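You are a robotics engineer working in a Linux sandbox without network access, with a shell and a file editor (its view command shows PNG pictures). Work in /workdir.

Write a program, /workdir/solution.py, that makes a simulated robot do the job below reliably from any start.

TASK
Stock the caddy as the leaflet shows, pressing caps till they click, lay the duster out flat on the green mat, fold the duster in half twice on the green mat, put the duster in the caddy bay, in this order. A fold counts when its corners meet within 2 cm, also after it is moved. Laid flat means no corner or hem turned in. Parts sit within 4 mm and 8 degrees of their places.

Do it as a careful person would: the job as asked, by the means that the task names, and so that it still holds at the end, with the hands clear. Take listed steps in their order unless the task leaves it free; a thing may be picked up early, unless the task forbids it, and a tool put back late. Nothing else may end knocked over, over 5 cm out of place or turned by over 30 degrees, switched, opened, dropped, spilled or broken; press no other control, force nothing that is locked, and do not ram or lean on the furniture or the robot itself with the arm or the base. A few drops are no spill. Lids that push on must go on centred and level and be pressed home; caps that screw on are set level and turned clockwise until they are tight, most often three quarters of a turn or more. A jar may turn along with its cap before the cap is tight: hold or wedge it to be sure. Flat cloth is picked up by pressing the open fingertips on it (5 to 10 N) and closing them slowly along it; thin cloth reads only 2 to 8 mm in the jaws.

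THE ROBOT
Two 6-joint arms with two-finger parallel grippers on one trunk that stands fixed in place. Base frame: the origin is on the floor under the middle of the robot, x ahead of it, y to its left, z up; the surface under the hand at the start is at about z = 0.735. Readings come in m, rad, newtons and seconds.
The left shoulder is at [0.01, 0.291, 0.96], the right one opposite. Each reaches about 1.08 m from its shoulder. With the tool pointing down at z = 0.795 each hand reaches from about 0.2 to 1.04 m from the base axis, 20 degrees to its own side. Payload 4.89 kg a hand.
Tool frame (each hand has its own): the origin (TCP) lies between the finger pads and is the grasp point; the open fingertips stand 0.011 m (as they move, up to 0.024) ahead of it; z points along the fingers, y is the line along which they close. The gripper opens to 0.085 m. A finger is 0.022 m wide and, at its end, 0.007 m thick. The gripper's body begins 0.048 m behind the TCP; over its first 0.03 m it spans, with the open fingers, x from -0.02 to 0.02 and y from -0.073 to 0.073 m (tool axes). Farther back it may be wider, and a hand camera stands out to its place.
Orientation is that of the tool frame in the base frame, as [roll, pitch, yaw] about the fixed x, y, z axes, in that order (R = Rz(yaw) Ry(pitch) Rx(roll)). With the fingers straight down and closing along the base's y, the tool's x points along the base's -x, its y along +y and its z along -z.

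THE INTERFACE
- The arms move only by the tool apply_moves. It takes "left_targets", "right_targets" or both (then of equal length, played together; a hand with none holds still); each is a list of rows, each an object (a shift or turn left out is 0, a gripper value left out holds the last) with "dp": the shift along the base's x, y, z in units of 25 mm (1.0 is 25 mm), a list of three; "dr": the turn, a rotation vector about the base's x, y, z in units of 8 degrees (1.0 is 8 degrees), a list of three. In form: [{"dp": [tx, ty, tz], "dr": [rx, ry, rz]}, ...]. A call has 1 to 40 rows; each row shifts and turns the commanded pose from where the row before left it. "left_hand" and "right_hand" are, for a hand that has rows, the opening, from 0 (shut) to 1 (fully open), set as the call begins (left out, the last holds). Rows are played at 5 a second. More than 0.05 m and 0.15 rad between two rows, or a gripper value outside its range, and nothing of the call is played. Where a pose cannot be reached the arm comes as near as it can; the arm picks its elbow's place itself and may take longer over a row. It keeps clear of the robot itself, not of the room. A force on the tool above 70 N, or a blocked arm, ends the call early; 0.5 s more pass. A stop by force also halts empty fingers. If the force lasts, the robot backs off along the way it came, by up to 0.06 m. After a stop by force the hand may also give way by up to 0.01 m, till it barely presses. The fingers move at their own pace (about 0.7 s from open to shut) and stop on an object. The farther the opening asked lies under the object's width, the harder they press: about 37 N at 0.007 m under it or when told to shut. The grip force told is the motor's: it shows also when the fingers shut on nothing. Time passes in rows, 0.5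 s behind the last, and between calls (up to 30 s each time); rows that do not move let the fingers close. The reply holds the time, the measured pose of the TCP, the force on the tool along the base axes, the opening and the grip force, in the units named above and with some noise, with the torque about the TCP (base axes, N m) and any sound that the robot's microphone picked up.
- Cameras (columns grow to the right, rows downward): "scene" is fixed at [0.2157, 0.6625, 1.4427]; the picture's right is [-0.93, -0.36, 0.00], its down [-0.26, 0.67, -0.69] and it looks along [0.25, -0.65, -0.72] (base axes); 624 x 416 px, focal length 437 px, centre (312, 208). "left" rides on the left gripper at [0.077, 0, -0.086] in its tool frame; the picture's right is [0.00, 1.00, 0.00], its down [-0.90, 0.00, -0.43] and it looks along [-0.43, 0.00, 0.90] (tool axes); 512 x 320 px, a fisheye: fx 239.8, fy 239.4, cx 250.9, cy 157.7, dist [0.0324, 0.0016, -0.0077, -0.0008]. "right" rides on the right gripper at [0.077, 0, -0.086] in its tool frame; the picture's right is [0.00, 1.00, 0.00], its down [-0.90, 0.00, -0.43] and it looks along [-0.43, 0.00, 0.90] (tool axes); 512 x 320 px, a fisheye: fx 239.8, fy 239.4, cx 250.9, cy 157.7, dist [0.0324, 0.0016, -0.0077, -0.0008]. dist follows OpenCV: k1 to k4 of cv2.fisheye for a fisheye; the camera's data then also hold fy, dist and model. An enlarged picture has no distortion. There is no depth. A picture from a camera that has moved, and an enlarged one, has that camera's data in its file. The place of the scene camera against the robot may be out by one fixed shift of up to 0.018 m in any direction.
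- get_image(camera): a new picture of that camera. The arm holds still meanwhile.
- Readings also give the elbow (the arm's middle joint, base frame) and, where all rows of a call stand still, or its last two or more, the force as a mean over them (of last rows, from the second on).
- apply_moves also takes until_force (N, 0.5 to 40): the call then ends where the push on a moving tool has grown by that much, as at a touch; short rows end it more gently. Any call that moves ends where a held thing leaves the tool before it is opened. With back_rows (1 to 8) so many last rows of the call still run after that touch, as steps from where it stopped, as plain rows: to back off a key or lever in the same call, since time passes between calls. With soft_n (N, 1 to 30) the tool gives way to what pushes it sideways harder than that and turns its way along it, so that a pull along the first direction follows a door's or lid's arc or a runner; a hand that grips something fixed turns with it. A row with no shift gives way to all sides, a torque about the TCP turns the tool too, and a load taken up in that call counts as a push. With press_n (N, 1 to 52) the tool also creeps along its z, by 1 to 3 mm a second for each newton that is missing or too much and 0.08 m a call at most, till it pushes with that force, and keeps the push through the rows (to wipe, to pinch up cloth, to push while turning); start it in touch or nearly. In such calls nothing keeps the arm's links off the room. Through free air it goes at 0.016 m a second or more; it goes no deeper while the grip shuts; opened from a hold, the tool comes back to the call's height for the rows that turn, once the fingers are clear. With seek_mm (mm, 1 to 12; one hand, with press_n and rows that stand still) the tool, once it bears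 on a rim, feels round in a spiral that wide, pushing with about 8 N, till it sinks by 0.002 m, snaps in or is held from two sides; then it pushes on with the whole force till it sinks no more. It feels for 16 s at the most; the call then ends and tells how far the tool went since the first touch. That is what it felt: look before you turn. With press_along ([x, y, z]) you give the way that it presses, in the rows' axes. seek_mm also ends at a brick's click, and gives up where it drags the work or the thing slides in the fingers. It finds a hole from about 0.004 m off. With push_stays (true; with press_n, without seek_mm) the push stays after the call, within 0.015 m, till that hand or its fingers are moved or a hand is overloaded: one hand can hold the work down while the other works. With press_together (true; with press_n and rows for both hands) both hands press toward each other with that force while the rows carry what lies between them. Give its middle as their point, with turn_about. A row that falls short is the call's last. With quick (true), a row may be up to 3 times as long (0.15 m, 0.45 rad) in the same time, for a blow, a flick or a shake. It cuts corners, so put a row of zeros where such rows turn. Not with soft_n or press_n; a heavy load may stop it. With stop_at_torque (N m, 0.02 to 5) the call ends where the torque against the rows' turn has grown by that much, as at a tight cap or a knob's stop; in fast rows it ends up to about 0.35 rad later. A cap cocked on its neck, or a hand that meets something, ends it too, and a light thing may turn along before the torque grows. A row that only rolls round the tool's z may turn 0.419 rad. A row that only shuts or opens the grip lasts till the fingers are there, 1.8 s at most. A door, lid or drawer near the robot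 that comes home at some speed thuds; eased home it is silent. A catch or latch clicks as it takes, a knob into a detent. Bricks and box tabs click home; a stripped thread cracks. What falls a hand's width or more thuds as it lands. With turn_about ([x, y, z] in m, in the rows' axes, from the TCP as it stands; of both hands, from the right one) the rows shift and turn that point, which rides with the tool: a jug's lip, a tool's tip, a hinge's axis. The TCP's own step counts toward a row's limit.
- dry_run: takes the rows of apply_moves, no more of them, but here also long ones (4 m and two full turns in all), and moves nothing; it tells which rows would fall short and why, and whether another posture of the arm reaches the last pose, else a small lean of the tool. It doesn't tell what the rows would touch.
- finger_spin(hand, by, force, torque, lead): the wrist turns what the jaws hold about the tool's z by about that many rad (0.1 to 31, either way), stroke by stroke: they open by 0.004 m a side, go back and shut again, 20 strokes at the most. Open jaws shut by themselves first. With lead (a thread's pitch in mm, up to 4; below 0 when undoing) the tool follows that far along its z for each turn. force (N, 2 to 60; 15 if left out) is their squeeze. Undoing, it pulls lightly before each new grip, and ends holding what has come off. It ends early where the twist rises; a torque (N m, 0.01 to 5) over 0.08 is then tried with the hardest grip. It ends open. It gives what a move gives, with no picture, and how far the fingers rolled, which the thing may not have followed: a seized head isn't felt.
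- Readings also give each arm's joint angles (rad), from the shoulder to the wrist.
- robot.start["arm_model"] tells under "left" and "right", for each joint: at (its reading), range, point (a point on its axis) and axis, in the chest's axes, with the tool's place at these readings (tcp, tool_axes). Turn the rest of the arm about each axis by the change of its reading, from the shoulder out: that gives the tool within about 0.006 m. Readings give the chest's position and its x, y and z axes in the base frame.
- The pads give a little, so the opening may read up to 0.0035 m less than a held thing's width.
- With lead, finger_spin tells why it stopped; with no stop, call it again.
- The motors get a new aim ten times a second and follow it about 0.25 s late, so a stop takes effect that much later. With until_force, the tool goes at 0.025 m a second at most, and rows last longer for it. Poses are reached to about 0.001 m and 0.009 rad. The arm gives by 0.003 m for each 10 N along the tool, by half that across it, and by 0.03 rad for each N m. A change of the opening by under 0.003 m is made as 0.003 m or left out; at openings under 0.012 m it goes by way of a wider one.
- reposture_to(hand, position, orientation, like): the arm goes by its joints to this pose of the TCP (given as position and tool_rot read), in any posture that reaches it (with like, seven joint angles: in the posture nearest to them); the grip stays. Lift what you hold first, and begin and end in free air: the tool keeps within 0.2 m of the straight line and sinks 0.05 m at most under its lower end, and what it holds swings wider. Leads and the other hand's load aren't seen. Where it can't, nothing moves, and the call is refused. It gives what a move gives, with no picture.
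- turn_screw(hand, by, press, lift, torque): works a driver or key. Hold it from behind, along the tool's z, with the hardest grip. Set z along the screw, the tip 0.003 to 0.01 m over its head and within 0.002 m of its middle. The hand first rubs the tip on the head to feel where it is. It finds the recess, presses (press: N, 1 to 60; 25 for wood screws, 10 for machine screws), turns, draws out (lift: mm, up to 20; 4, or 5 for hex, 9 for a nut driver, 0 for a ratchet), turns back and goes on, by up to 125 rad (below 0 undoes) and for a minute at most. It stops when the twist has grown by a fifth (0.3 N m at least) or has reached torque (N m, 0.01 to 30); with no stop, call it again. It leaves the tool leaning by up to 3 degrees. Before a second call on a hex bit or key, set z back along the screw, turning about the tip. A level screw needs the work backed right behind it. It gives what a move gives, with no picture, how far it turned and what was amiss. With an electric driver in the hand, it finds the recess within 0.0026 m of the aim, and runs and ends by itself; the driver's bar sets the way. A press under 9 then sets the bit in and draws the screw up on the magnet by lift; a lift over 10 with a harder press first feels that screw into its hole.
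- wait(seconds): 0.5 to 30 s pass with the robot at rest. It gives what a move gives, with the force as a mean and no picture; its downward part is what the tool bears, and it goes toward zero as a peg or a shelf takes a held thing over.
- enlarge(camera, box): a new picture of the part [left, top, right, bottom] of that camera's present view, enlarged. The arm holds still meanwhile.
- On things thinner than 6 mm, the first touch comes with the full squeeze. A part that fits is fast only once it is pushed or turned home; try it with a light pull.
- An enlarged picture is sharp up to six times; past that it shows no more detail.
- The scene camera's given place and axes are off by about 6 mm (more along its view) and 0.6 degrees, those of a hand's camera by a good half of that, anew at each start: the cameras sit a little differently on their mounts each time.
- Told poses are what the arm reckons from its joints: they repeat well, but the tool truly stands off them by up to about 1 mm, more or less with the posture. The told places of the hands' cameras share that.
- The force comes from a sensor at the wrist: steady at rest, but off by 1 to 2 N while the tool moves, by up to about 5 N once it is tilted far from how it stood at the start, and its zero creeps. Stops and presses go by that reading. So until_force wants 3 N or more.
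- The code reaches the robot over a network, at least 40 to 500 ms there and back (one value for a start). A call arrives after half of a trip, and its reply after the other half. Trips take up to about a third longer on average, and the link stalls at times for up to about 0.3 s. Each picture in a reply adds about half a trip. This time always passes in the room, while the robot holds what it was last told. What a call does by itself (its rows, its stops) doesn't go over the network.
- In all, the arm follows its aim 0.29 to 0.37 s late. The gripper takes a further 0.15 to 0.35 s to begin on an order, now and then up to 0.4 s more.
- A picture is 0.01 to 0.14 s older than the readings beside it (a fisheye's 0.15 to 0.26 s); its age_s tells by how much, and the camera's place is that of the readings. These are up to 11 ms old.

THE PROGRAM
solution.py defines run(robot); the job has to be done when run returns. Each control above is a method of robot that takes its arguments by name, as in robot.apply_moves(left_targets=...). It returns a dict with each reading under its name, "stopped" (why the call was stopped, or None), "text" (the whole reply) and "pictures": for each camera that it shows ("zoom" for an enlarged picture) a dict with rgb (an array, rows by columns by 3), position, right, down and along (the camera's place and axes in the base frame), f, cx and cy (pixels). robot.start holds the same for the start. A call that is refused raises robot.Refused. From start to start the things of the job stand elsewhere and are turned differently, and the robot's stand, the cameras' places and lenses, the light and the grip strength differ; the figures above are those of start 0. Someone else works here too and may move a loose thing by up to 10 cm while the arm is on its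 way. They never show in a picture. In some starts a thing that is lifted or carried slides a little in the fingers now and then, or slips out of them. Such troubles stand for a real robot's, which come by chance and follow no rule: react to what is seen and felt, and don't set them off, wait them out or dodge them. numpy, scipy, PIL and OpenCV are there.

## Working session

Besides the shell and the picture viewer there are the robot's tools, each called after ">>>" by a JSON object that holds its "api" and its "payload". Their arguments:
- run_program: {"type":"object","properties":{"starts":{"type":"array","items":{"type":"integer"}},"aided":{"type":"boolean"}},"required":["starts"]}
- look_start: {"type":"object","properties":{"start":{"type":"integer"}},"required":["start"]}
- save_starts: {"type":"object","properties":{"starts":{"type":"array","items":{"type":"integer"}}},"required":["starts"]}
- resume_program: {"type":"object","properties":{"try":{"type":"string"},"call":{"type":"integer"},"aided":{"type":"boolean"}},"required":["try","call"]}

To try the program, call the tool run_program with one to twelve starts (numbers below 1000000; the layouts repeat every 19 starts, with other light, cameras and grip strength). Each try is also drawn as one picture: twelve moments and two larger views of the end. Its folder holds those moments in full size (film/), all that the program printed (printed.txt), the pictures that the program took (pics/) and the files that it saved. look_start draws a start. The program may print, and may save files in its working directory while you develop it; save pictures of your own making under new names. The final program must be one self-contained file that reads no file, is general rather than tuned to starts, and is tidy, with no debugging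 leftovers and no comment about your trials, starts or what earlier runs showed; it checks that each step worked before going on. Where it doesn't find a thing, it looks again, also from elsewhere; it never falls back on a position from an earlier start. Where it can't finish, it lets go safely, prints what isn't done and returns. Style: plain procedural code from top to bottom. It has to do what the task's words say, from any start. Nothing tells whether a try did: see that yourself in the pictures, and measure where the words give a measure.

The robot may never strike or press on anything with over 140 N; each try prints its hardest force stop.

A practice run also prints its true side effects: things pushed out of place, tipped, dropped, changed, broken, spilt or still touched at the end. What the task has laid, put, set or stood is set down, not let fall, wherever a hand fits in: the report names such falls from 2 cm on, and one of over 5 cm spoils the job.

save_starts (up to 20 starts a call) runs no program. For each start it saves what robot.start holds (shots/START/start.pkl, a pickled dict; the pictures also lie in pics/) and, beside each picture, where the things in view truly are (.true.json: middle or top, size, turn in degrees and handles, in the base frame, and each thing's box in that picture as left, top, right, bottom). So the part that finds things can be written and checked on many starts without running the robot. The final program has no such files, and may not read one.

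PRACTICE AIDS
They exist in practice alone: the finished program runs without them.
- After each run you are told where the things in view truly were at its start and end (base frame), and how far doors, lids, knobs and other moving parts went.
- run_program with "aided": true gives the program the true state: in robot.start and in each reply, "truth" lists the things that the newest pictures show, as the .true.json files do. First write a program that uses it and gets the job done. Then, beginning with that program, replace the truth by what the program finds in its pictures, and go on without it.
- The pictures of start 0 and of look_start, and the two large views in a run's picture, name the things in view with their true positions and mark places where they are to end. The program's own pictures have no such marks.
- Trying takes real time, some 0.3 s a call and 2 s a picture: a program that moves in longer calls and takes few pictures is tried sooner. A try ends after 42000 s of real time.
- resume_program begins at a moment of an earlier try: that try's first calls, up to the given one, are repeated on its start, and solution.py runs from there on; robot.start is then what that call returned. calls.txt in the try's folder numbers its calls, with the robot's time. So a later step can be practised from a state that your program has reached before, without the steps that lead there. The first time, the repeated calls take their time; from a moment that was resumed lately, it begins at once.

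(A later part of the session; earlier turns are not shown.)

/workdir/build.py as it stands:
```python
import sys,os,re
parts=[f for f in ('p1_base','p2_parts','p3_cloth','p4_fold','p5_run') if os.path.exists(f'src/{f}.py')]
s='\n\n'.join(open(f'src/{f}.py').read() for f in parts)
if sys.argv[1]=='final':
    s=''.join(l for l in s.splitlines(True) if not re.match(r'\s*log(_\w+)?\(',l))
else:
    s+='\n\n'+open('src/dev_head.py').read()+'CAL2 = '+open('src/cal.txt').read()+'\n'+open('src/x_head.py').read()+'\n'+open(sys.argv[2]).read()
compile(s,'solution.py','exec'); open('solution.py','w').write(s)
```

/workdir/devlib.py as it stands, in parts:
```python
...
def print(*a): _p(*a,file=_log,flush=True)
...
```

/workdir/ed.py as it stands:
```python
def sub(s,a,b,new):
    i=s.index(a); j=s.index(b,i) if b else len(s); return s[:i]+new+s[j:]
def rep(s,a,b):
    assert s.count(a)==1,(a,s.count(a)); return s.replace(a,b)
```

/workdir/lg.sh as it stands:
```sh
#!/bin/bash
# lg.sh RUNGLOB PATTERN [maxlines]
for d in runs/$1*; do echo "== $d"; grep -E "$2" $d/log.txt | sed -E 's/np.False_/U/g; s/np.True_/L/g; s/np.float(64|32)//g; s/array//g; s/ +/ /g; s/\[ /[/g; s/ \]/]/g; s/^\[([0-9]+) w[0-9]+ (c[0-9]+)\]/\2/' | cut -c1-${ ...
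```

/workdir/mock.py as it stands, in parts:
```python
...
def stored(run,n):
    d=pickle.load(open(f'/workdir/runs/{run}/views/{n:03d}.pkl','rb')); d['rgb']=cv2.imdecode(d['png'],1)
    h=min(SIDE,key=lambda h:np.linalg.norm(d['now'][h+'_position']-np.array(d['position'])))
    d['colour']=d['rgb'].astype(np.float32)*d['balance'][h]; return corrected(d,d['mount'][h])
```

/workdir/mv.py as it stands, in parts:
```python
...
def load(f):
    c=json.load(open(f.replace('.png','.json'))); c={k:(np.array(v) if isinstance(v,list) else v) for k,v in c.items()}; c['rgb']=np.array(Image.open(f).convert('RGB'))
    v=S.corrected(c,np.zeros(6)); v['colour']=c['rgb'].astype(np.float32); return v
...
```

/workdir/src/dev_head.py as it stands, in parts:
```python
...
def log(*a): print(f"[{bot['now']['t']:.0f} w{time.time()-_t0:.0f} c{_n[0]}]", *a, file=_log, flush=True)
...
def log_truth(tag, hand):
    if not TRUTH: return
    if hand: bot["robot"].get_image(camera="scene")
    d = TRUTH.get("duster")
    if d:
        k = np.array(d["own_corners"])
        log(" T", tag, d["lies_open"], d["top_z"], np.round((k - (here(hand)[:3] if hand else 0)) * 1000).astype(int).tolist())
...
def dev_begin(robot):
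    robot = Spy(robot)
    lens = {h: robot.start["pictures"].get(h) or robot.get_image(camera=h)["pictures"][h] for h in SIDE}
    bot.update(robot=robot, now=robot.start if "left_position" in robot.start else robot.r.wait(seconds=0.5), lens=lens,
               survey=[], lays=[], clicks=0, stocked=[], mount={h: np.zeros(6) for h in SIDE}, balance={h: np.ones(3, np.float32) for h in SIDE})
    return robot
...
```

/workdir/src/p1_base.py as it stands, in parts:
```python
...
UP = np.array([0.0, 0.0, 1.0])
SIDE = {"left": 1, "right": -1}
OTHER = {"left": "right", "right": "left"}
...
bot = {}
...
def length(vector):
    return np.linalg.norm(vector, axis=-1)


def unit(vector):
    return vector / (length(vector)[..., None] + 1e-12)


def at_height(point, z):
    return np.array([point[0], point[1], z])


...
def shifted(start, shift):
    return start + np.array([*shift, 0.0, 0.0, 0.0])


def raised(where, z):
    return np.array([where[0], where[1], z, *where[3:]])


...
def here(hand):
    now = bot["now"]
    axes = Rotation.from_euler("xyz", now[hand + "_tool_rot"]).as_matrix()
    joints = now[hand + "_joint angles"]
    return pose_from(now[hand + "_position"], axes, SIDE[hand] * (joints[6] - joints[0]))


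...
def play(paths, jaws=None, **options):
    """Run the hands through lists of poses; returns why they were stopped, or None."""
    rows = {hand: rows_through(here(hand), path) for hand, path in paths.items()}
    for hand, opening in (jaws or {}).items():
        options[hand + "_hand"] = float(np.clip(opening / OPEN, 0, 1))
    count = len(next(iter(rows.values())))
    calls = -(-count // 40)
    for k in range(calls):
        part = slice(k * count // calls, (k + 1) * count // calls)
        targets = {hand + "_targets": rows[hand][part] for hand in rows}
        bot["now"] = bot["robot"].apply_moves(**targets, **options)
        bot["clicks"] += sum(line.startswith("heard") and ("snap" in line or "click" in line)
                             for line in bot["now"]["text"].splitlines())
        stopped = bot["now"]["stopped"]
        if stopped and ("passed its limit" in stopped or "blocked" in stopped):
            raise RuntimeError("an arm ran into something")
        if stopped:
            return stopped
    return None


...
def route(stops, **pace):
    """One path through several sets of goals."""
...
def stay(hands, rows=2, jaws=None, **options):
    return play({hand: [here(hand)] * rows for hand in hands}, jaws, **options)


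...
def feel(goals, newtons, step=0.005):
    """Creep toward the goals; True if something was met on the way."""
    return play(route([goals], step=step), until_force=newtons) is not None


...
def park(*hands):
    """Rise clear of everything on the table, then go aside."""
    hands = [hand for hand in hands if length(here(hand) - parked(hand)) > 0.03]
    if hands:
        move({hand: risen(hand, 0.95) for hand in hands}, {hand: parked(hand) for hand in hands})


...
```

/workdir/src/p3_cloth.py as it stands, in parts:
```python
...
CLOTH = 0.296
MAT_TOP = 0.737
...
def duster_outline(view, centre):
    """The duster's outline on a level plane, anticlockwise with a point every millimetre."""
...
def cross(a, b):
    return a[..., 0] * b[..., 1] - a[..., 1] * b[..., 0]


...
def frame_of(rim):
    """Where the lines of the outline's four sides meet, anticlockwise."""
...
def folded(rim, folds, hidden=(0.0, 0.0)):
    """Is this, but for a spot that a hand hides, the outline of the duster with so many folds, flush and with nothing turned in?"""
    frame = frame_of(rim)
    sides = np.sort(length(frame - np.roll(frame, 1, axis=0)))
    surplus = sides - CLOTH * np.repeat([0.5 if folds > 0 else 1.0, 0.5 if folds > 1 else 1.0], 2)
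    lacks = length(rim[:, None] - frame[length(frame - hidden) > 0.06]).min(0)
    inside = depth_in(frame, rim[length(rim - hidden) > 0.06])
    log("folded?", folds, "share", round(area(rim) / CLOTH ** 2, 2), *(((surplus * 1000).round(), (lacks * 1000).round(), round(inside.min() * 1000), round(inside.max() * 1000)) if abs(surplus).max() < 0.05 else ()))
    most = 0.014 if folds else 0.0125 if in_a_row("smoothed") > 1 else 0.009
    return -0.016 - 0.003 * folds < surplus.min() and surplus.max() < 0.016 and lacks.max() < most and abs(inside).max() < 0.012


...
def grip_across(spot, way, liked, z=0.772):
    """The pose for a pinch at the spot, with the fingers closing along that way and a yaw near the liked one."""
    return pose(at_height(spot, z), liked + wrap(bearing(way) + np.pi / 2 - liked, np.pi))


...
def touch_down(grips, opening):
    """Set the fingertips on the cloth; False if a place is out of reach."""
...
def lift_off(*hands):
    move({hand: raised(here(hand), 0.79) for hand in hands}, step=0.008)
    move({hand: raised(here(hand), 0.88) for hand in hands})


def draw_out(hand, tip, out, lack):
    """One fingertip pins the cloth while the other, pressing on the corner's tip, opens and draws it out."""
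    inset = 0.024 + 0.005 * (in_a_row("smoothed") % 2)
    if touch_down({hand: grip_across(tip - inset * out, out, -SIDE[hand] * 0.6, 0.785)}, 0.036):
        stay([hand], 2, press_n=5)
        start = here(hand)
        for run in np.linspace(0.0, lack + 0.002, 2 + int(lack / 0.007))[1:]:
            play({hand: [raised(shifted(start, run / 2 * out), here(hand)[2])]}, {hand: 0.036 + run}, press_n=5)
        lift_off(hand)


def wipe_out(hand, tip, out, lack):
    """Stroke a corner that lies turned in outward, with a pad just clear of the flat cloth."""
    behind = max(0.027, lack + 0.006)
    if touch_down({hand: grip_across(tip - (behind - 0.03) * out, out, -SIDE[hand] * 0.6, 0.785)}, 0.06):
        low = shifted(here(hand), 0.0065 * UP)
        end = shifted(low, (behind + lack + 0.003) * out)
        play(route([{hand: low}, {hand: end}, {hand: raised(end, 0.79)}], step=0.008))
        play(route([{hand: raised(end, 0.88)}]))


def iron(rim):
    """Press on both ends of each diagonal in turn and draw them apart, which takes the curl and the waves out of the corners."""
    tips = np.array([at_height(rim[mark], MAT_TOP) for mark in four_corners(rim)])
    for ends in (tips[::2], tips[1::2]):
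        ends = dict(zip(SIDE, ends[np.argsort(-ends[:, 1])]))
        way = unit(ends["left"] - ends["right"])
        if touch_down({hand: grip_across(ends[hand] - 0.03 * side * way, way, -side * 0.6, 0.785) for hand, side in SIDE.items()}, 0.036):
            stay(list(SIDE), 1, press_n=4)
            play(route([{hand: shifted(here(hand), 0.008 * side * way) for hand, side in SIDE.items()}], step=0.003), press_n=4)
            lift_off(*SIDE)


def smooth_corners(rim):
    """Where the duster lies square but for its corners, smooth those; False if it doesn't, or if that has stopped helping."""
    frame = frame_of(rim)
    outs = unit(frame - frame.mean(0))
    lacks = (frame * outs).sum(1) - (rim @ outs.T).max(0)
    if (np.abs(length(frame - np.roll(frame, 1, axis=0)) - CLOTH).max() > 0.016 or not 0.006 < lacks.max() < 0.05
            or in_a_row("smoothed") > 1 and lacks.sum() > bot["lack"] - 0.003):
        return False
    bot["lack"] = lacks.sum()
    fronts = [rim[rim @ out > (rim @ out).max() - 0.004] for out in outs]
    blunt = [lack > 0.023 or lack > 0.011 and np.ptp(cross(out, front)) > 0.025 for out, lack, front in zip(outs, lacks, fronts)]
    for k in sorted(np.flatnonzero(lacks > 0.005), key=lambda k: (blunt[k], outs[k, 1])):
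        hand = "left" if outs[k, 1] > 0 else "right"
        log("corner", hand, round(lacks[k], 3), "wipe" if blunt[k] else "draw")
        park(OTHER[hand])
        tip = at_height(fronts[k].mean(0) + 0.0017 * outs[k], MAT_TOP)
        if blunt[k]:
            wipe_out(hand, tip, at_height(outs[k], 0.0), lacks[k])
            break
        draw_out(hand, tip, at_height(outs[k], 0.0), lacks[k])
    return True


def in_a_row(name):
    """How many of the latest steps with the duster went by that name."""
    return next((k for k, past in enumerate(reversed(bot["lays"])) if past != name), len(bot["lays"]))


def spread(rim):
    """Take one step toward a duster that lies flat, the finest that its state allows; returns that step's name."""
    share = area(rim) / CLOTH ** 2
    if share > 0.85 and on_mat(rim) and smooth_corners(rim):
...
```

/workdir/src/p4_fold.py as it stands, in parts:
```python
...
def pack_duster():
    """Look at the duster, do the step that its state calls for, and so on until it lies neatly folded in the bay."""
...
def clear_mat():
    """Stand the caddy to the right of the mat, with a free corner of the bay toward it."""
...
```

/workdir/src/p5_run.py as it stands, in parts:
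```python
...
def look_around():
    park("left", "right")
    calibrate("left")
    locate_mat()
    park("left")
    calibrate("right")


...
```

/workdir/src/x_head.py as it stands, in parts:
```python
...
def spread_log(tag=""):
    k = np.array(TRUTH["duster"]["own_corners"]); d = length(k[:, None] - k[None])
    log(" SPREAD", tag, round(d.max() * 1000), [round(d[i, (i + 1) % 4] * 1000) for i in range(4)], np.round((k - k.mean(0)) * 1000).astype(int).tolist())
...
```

```bash
cd /workdir && grep -n "inset =" old/p3_0*.py runs/081_start81/*.py 2>/dev/null; python3 - <<'P'
import pickle,re,numpy as np
R=pickle.load(open('/workdir/corners.pkl','rb'))
# which round of smoothing
rows={}
for r in {x[0] for x in R}:
    k=0; had=False
    for l in open(f'/workdir/runs/{r}/log.txt'):
        if '] STAGE' in l:
            k=k+1 if had else 0; had=False; rows[r,int(re.search(r' c(\d+)\]',l)[1])]=k
        if '] corner ' in l: had=True
for par in (0,1):
    X=[x for x in R if x[3]=='draw' and x[2]%2==1 and rows.get((x[0],x[1]),-1)%2==par and x[4]['lack']>9.5 and x[4]['true']-x[4]['lack']<5]
    print('round parity',par,len(X))
    print(' | '.join('%2.0f t%2.0f z%2.0f>t%2.0f'%(A['lack'],A['true'],A['z'],B['true']) for r,n,i,k,A,B in sorted(X,key=lambda x:x[4]['true']-x[4]['lack'])))
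P
```

```text
old/p3_059.py:429:    inset = 0.024 + 0.005 * (in_a_row("smoothed") % 2)
old/p3_065.py:428:    inset = 0.024 + 0.005 * (in_a_row("smoothed") % 2)
old/p3_067.py:425:    inset = 0.024 + 0.005 * (in_a_row("smoothed") % 2)
old/p3_081.py:388:    inset = 0.024 + 0.005 * (in_a_row("smoothed") % 2)
old/p3_089.py:403:    inset = 0.024 + 0.005 * (in_a_row("smoothed") % 2)
old/p3_091.py:408:    inset = 0.024 + 0.005 * (in_a_row("smoothed") % 2)
runs/081_start81/solution.py:1441:    inset = 0.024 + 0.005 * (in_a_row("smoothed") % 2)
round parity 0 26
16 t14 z 0>t 6 | 14 t12 z 0>t 7 | 13 t12 z 0>t 7 | 13 t12 z 0>t 7 | 16 t15 z 0>t 6 | 12 t11 z 0>t12 | 14 t14 z 3>t 7 | 10 t 9 z 0>t 6 | 22 t22 z 3>t20 | 13 t14 z 7>t 8 | 10 t10 z 0>t 4 | 14 t14 z 9>t14 | 19 t20 z 4>t18 | 12 t13 z 8>t 6 | 20 t22 z 6>t21 | 16 t18 z 4>t 9 | 17 t19 z 3>t18 | 13 t15 z 9>t 6 | 10 t12 z 7>t10 | 20 t22 z 7>t22 | 10 t13 z 9>t12 | 11 t14 z10>t 5 | 15 t18 z10>t17 | 10 t14 z10>t14 | 10 t14 z18>t12 | 21 t25 z 3>t24
round parity 1 24
10 t 9 z 0>t 8 | 21 t20 z 1>t12 | 18 t18 z 4>t10 | 15 t14 z 6>t14 | 14 t14 z 7>t 5 | 10 t10 z 4>t11 | 21 t21 z 4>t12 | 12 t12 z 2>t 6 | 13 t13 z 6>t 5 | 23 t24 z 0>t11 | 16 t17 z 8>t10 | 10 t12 z10>t 7 | 16 t18 z 3>t 9 | 20 t22 z 6>t11 | 10 t12 z 2>t 5 | 15 t17 z10>t 6 | 15 t17 z 7>t18 | 18 t21 z11>t16 | 11 t14 z 8>t 7 | 15 t18 z12>t 8 | 11 t15 z12>t 8 | 13 t17 z 9>t 9 | 13 t18 z15>t 9 | 10 t15 z11>t 8
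```

```bash
cd /workdir && grep -H "passed its limit" runs/0{57,59,66,81,89,90,91,92}*/log.txt | sed -E 's/log.txt//; s/STOP stopped in //; s/the force on the tool passed its limit at//; s/\(the readings.*//' ; cat src/m_two.py; cat src/m_chat.py; W=200 ./lg.sh 092_start25 . 40
```

```text
runs/089_start106/:[1069 w3088 c695] row 10 (left hand):  72 N 
runs/089_start107/:[1038 w3300 c683] row 11 (left hand):  81 N 
runs/089_start110/:[950 w2999 c613] row 1 (left hand):  88 N 
runs/089_start95/:[1540 w7153 c940] row 1 (left hand):  96 N 
runs/089_start95/:[1563 w7194 c953] row 1 (left hand):  113 N 
runs/089_start95/:[1586 w7236 c966] row 1 (left hand):  112 N 
runs/089_start96/:[1195 w4027 c710] row 11 (left hand):  75 N 
runs/091_start116/:[754 w2204 c514] row 1 (left hand):  81 N 
runs/091_start120/:[1034 w2895 c711] row 1 (left hand):  164 N 
runs/091_start120/:[1034 w2900 c712] row 1 (left hand):  166 N 
runs/091_start120/:[1036 w2901 c713] row 1 (left hand):  118 N 
runs/091_start120/:[1036 w2903 c714] row 1 (left hand):  99 N 
runs/092_start25/:[60 w65 c44] row 7 (left hand):  84 N 
runs/092_start25/:[109 w122 c79] row 7 (left hand):  75 N 
runs/092_start6/:[112 w169 c84] row 7 (left hand):  70 N 
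def run(robot):
    try:
        if robot.start.get("t", 1) > 0:
            robot = setup(robot); PEEK[0] = False; set_down()
            rim = view_duster(mat_point(0.0, -0.03), 0.55); spread_log("before"); folded(rim, 1)
            fold_again(rim, 0); set_down()
            rim = view_duster(mat_point(0.04, -0.03, MAT_TOP + 0.008), 0.55); spread_log("after"); folded(rim, 2)
            return
            drag_into_bay(rim, 0); set_down()
            rim = view_duster(at_height(bot["caddy"]["place"], MAT_TOP + 0.012), 0.42); spread_log("bay"); folded(rim, 2)
        else:
            robot = dev_begin(robot); bot["minutes"] = 62
            park("left", "right"); calibrate("left"); locate_mat(); park("left"); calibrate("right"); clear_mat()
            pack_duster(); log("DONE"); spread_log()
    except KeyError as e:
        log("ENOUGH", repr(e))
    except Exception:
        log("FAILED", traceback.format_exc()[-600:])
def run(robot):
    robot = dev_begin(robot)
    try:
        park("left", "right")
        k = [6, 25, 44, 63].index(startno())
        x, y = ((0.354, 0.463), (0.33, 0.30), (0.5, 0.35), (0.64, 0.45))[k]
        for yaw in (0.785, -0.785, -2.36):
            for opening in (0.014, 0.025, 0.036, 0.046):
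                out = []
                try:
                    if not touch_down({"left": pose([x, y, 0.785], yaw)}, opening): continue
                    out.append(round(length(here("left")[4:]), 1))
                    for n in range(5):
                        stay(["left"], 1 if n < 3 else 4, press_n=5); out.append(round(float(force("left")[2])))
                except RuntimeError:
                    out.append("STOP")
                for _ in range(6):
                    try:
                        lift_off("left"); break
                    except RuntimeError:
                        out.append("liftstop")
                log("CH", yaw, opening, *out)
    except Exception:
        log(traceback.format_exc()[-600:])
== runs/092_start25
c11 CH 0.785 0.014 0.0 4 4 7 7 4
c21 CH 0.785 0.025 0.0 4 7 4 4 4
c31 CH 0.785 0.036 0.0 4 4 7 4 4
c41 CH 0.785 0.046 0.0 3 3 6 3 4
c44 STOP stopped in row 7 (left hand): the force on the tool passed its limit at 84 N (the readings are from after the stop); the commanded pose is now the measured one
c46 CH -0.785 0.014 STOP
c56 CH -0.785 0.025 0.0 3 7 4 6 3
c66 CH -0.785 0.036 0.0 4 7 7 4 7
c76 CH -0.785 0.046 0.0 4 7 4 4 4
c79 STOP stopped in row 7 (left hand): the force on the tool passed its limit at 75 N (the readings are from after the stop); the commanded pose is now the measured one
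c81 CH -2.36 0.014 STOP
c91 CH -2.36 0.025 0.0 4 7 4 4 4
c101 CH -2.36 0.036 0.0 3 6 6 3 4
c111 CH -2.36 0.046 0.0 4 4 4 4 4
```

```bash
cd /workdir && python3 - <<'P'
from ed import *
s=open('src/p1_base.py').read()
s=rep(s,'''            raise RuntimeError("an arm ran into something")''','''            bot["now"] = bot["robot"].apply_moves(**{hand + "_targets": [{"dp": [0.0, 0.0, 0.3]}] for hand in rows})
            raise RuntimeError("an arm ran into something")''')
open('src/p1_base.py','w').write(s)
s=open('src/p3_cloth.py').read()
s=rep(s,'''    most = 0.014 if folds else 0.0125 if in_a_row("smoothed") > 1 else 0.009
    return -0.016 - 0.003 * folds < surplus.min() and surplus.max() < 0.016 and lacks.max() < most and abs(inside).max() < 0.012
''','''    return (-0.016 - 0.003 * folds < surplus.min() and surplus.max() < 0.016 and abs(inside).max() < 0.012
            and lacks.max() < (0.014 if folds else 0.0085))
''')
s=rep(s,'''    inset = 0.024 + 0.005 * (in_a_row("smoothed") % 2)
    if touch_down({hand: grip_across(tip - inset * out,''','''    if touch_down({hand: grip_across(tip - 0.028 * out,''')
s=rep(s,"np.linspace(0.0, lack + 0.002, 2 + int(lack / 0.007))","np.linspace(0.0, 1.2 * lack + 0.002, 2 + int(lack / 0.006))")
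s=sub(s,"def wipe_out(","def iron(",'''def wipe_out(hand, tip, out, lack):
    """Stroke a corner that lies turned in outward with a pad just clear of the flat cloth, and press it down bit by bit."""
    behind = max(0.027, lack + 0.006)
    if touch_down({hand: grip_across(tip - (behind - 0.03) * out, out, -SIDE[hand] * 0.6, 0.785)}, 0.06):
        low = shifted(here(hand), 0.0065 * UP)
        for run in np.arange(0.0055, max(0.006, lack - 0.002), 0.007):
            play(route([{hand: raised(here(hand), low[2])}, {hand: shifted(low, (behind + run) * out)}], step=0.008))
            feel({hand: raised(here(hand), 0.75)}, 3)
            stay([hand], 1, press_n=5)
            log_truth("pressed", hand)
        lift_off(hand)


''')
s=sub(s,"def smooth_corners(","def in_a_row(",'''def smooth_corners(rim):
    """Where the duster lies square but for its corners, smooth those; False if it doesn't, or if that has stopped helping."""
    frame = frame_of(rim)
    outs = unit(frame - frame.mean(0))
    lacks = (frame * outs).sum(1) - (rim @ outs.T).max(0)
    if np.abs(length(frame - np.roll(frame, 1, axis=0)) - CLOTH).max() > 0.016 or lacks.max() > 0.05:
        return False
    if not in_a_row("smoothed"):
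        bot["strokes"] = []
    jobs = []
    for out, lack in zip(outs[lacks > 0.0055], lacks[lacks > 0.0055]):
        front = rim[rim @ out > (rim @ out).max() - 0.004]
        blunt = lack > 0.023 or np.ptp(cross(out, front)) > 0.025
        vain = [stroke for stroke, way, before in bot["strokes"] if way @ out > 0.7 and lack > before - 0.002]
        strokes = [stroke for stroke in ((wipe_out, draw_out) if blunt else (draw_out, wipe_out)) if stroke not in vain]
        if strokes and (strokes[0] is draw_out or lack > 0.0075):
            jobs.append((strokes[0], out, lack, front.mean(0) + 0.0017 * out))
        elif lack > 0.0085:
            return False
    for stroke, out, lack, tip in sorted(jobs, key=lambda job: (job[0] is wipe_out, job[1][1])):
        hand = "left" if out[1] > 0 else "right"
        log("corner", hand, round(lack, 3), stroke.__name__[:4])
        park(OTHER[hand])
        bot["strokes"].append((stroke, out, lack))
        stroke(hand, at_height(tip, MAT_TOP), at_height(out, 0.0), lack)
        if stroke is wipe_out:
            break
    return bool(jobs)


''')
open('src/p3_cloth.py','w').write(s)
open('src/m_smooth.py','w').write('''def run(robot):
    try:
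        robot = dev_begin(robot); MINUTES[0] = 58
        look_around(); clear_mat()
        pack_duster(); log("DONE"); spread_log()
    except KeyError as e:
        log("ENOUGH", repr(e))
    except Exception:
        log("FAILED", traceback.format_exc()[-600:])
''')
P
python3 build.py dev src/m_smooth.py; cat mock.py; nproc
```

```text
# flow check of solution.py with a stub robot (no physics)
import os,sys,pickle,numpy as np,cv2
os.makedirs('/tmp/mk/000_start0',exist_ok=True); src=open('/workdir/solution.py').read(); os.chdir('/tmp/mk/000_start0')
if os.path.exists('log.txt'): os.remove('log.txt')
G={}; exec(src,G); globals().update({k:v for k,v in G.items() if not k.startswith('__')})
P={h:parked(h) for h in SIDE}; W={h:0.085 for h in SIDE}; TR=[]
def _play(paths,jaws=None,**o):
    for h,p in paths.items():
        for r in rows_through(P[h],p): assert np.linalg.norm(r['dp'])*.025<=.0501 and np.linalg.norm(r['dr'])*np.radians(8)<=.1501,(h,r)
        P[h]=np.array(p[-1] if 'until_force' not in o else p[len(p)*2//3])
    for h,w in (jaws or {}).items(): W[h]=max(w,0.0024)
    TR.append((paths,jaws,o))
G.update(play=_play,here=lambda h:P[h].copy(),gap=lambda h:W[h],force=lambda h:np.zeros(3),short_hands=lambda *s:[])
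bot.update(now={'t':0},lays=[],stocked=[],mat=dict(middle=np.array([.53,.2,.737]),centre=np.array([.52,.18,.737]),yaw=0.),caddy=thing(CADDY,[.45,-.24,.735],spin(-1)))
def stored(run,n):
    d=pickle.load(open(f'/workdir/runs/{run}/views/{n:03d}.pkl','rb')); d['rgb']=cv2.imdecode(d['png'],1)
    h=min(SIDE,key=lambda h:np.linalg.norm(d['now'][h+'_position']-np.array(d['position'])))
    d['colour']=d['rgb'].astype(np.float32)*d['balance'][h]; return corrected(d,d['mount'][h])
2
```

```bash
cd /workdir && cat > /tmp/t1.py <<'P'
exec(open('/workdir/mock.py').read())
for r,n in (('091_start127',905),('091_start127',777),('091_start132',994),('091_start117',785)):
    v=stored(r,n); rim=duster_outline(v,np.array([0.58,0.2,MAT_TOP])); bot['lays']=[]
    for k in range(4):
        TR.clear(); ok=smooth_corners(rim); bot['lays'].append('smoothed'); print(r,n,ok,len(TR),[(s.__name__,round(l,3)) for s,o,l in bot['strokes']])
P
python3 /tmp/t1.py; sed -i 's/elif w\[0\]==.corner.: out.append(w\[3\]\[0\]/elif w[0]=="corner": out.append(w[3][0]/' steps.sh
```

```text
091_start127 905 True 7 [('wipe_out', np.float64(0.012))]
091_start127 905 True 8 [('wipe_out', np.float64(0.012)), ('draw_out', np.float64(0.012))]
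091_start127 905 False 0 [('wipe_out', np.float64(0.012)), ('draw_out', np.float64(0.012))]
091_start127 905 False 0 [('wipe_out', np.float64(0.012)), ('draw_out', np.float64(0.012))]
091_start127 777 True 26 [('draw_out', np.float64(0.009)), ('draw_out', np.float64(0.01)), ('wipe_out', np.float64(0.016))]
091_start127 777 True 16 [('draw_out', np.float64(0.009)), ('draw_out', np.float64(0.01)), ('wipe_out', np.float64(0.016)), ('draw_out', np.float64(0.016)), ('wipe_out', np.float64(0.009))]
091_start127 777 False 0 [('draw_out', np.float64(0.009)), ('draw_out', np.float64(0.01)), ('wipe_out', np.float64(0.016)), ('draw_out', np.float64(0.016)), ('wipe_out', np.float64(0.009))]
091_start127 777 False 0 [('draw_out', np.float64(0.009)), ('draw_out', np.float64(0.01)), ('wipe_out', np.float64(0.016)), ('draw_out', np.float64(0.016)), ('wipe_out', np.float64(0.009))]
091_start132 994 True 25 [('draw_out', np.float64(0.014)), ('draw_out', np.float64(0.012)), ('draw_out', np.float64(0.017))]
091_start132 994 True 8 [('draw_out', np.float64(0.014)), ('draw_out', np.float64(0.012)), ('draw_out', np.float64(0.017)), ('wipe_out', np.float64(0.014))]
091_start132 994 False 0 [('draw_out', np.float64(0.014)), ('draw_out', np.float64(0.012)), ('draw_out', np.float64(0.017)), ('wipe_out', np.float64(0.014))]
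091_start132 994 False 0 [('draw_out', np.float64(0.014)), ('draw_out', np.float64(0.012)), ('draw_out', np.float64(0.017)), ('wipe_out', np.float64(0.014))]
091_start117 785 True 35 [('draw_out', np.float64(0.008)), ('draw_out', np.float64(0.011)), ('draw_out', np.float64(0.009)), ('wipe_out', np.float64(0.025))]
091_start117 785 True 18 [('draw_out', np.float64(0.008)), ('draw_out', np.float64(0.011)), ('draw_out', np.float64(0.009)), ('wipe_out', np.float64(0.025)), ('draw_out', np.float64(0.025)), ('wipe_out', np.float64(0.008))]
091_start117 785 False 0 [('draw_out', np.float64(0.008)), ('draw_out', np.float64(0.011)), ('draw_out', np.float64(0.009)), ('wipe_out', np.float64(0.025)), ('draw_out', np.float64(0.025)), ('wipe_out', np.float64(0.008))]
091_start117 785 False 0 [('draw_out', np.float64(0.008)), ('draw_out', np.float64(0.011)), ('draw_out', np.float64(0.009)), ('wipe_out', np.float64(0.025)), ('draw_out', np.float64(0.025)), ('wipe_out', np.float64(0.008))]
```

```bash
cd /workdir && python3 build.py dev src/m_smooth.py && tail -12 solution.py && ls runs | tail -3
```

```text
    a = bearing(k.mean(0) - t["centre"]) - np.pi / 4
    log(" OFF", tag, round(d.max() * 1000), np.round((k - [*k.mean(0)[:2], k[:, 2].min()]) @ spin(a) * 1000).astype(int).tolist(), t["top_z"])

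def run(robot):
    try:
        robot = dev_begin(robot); MINUTES[0] = 58
        look_around(); clear_mat()
        pack_duster(); log("DONE"); spread_log()
    except KeyError as e:
        log("ENOUGH", repr(e))
    except Exception:
        log("FAILED", traceback.format_exc()[-600:])
092_start25
092_start6
092_start63
```

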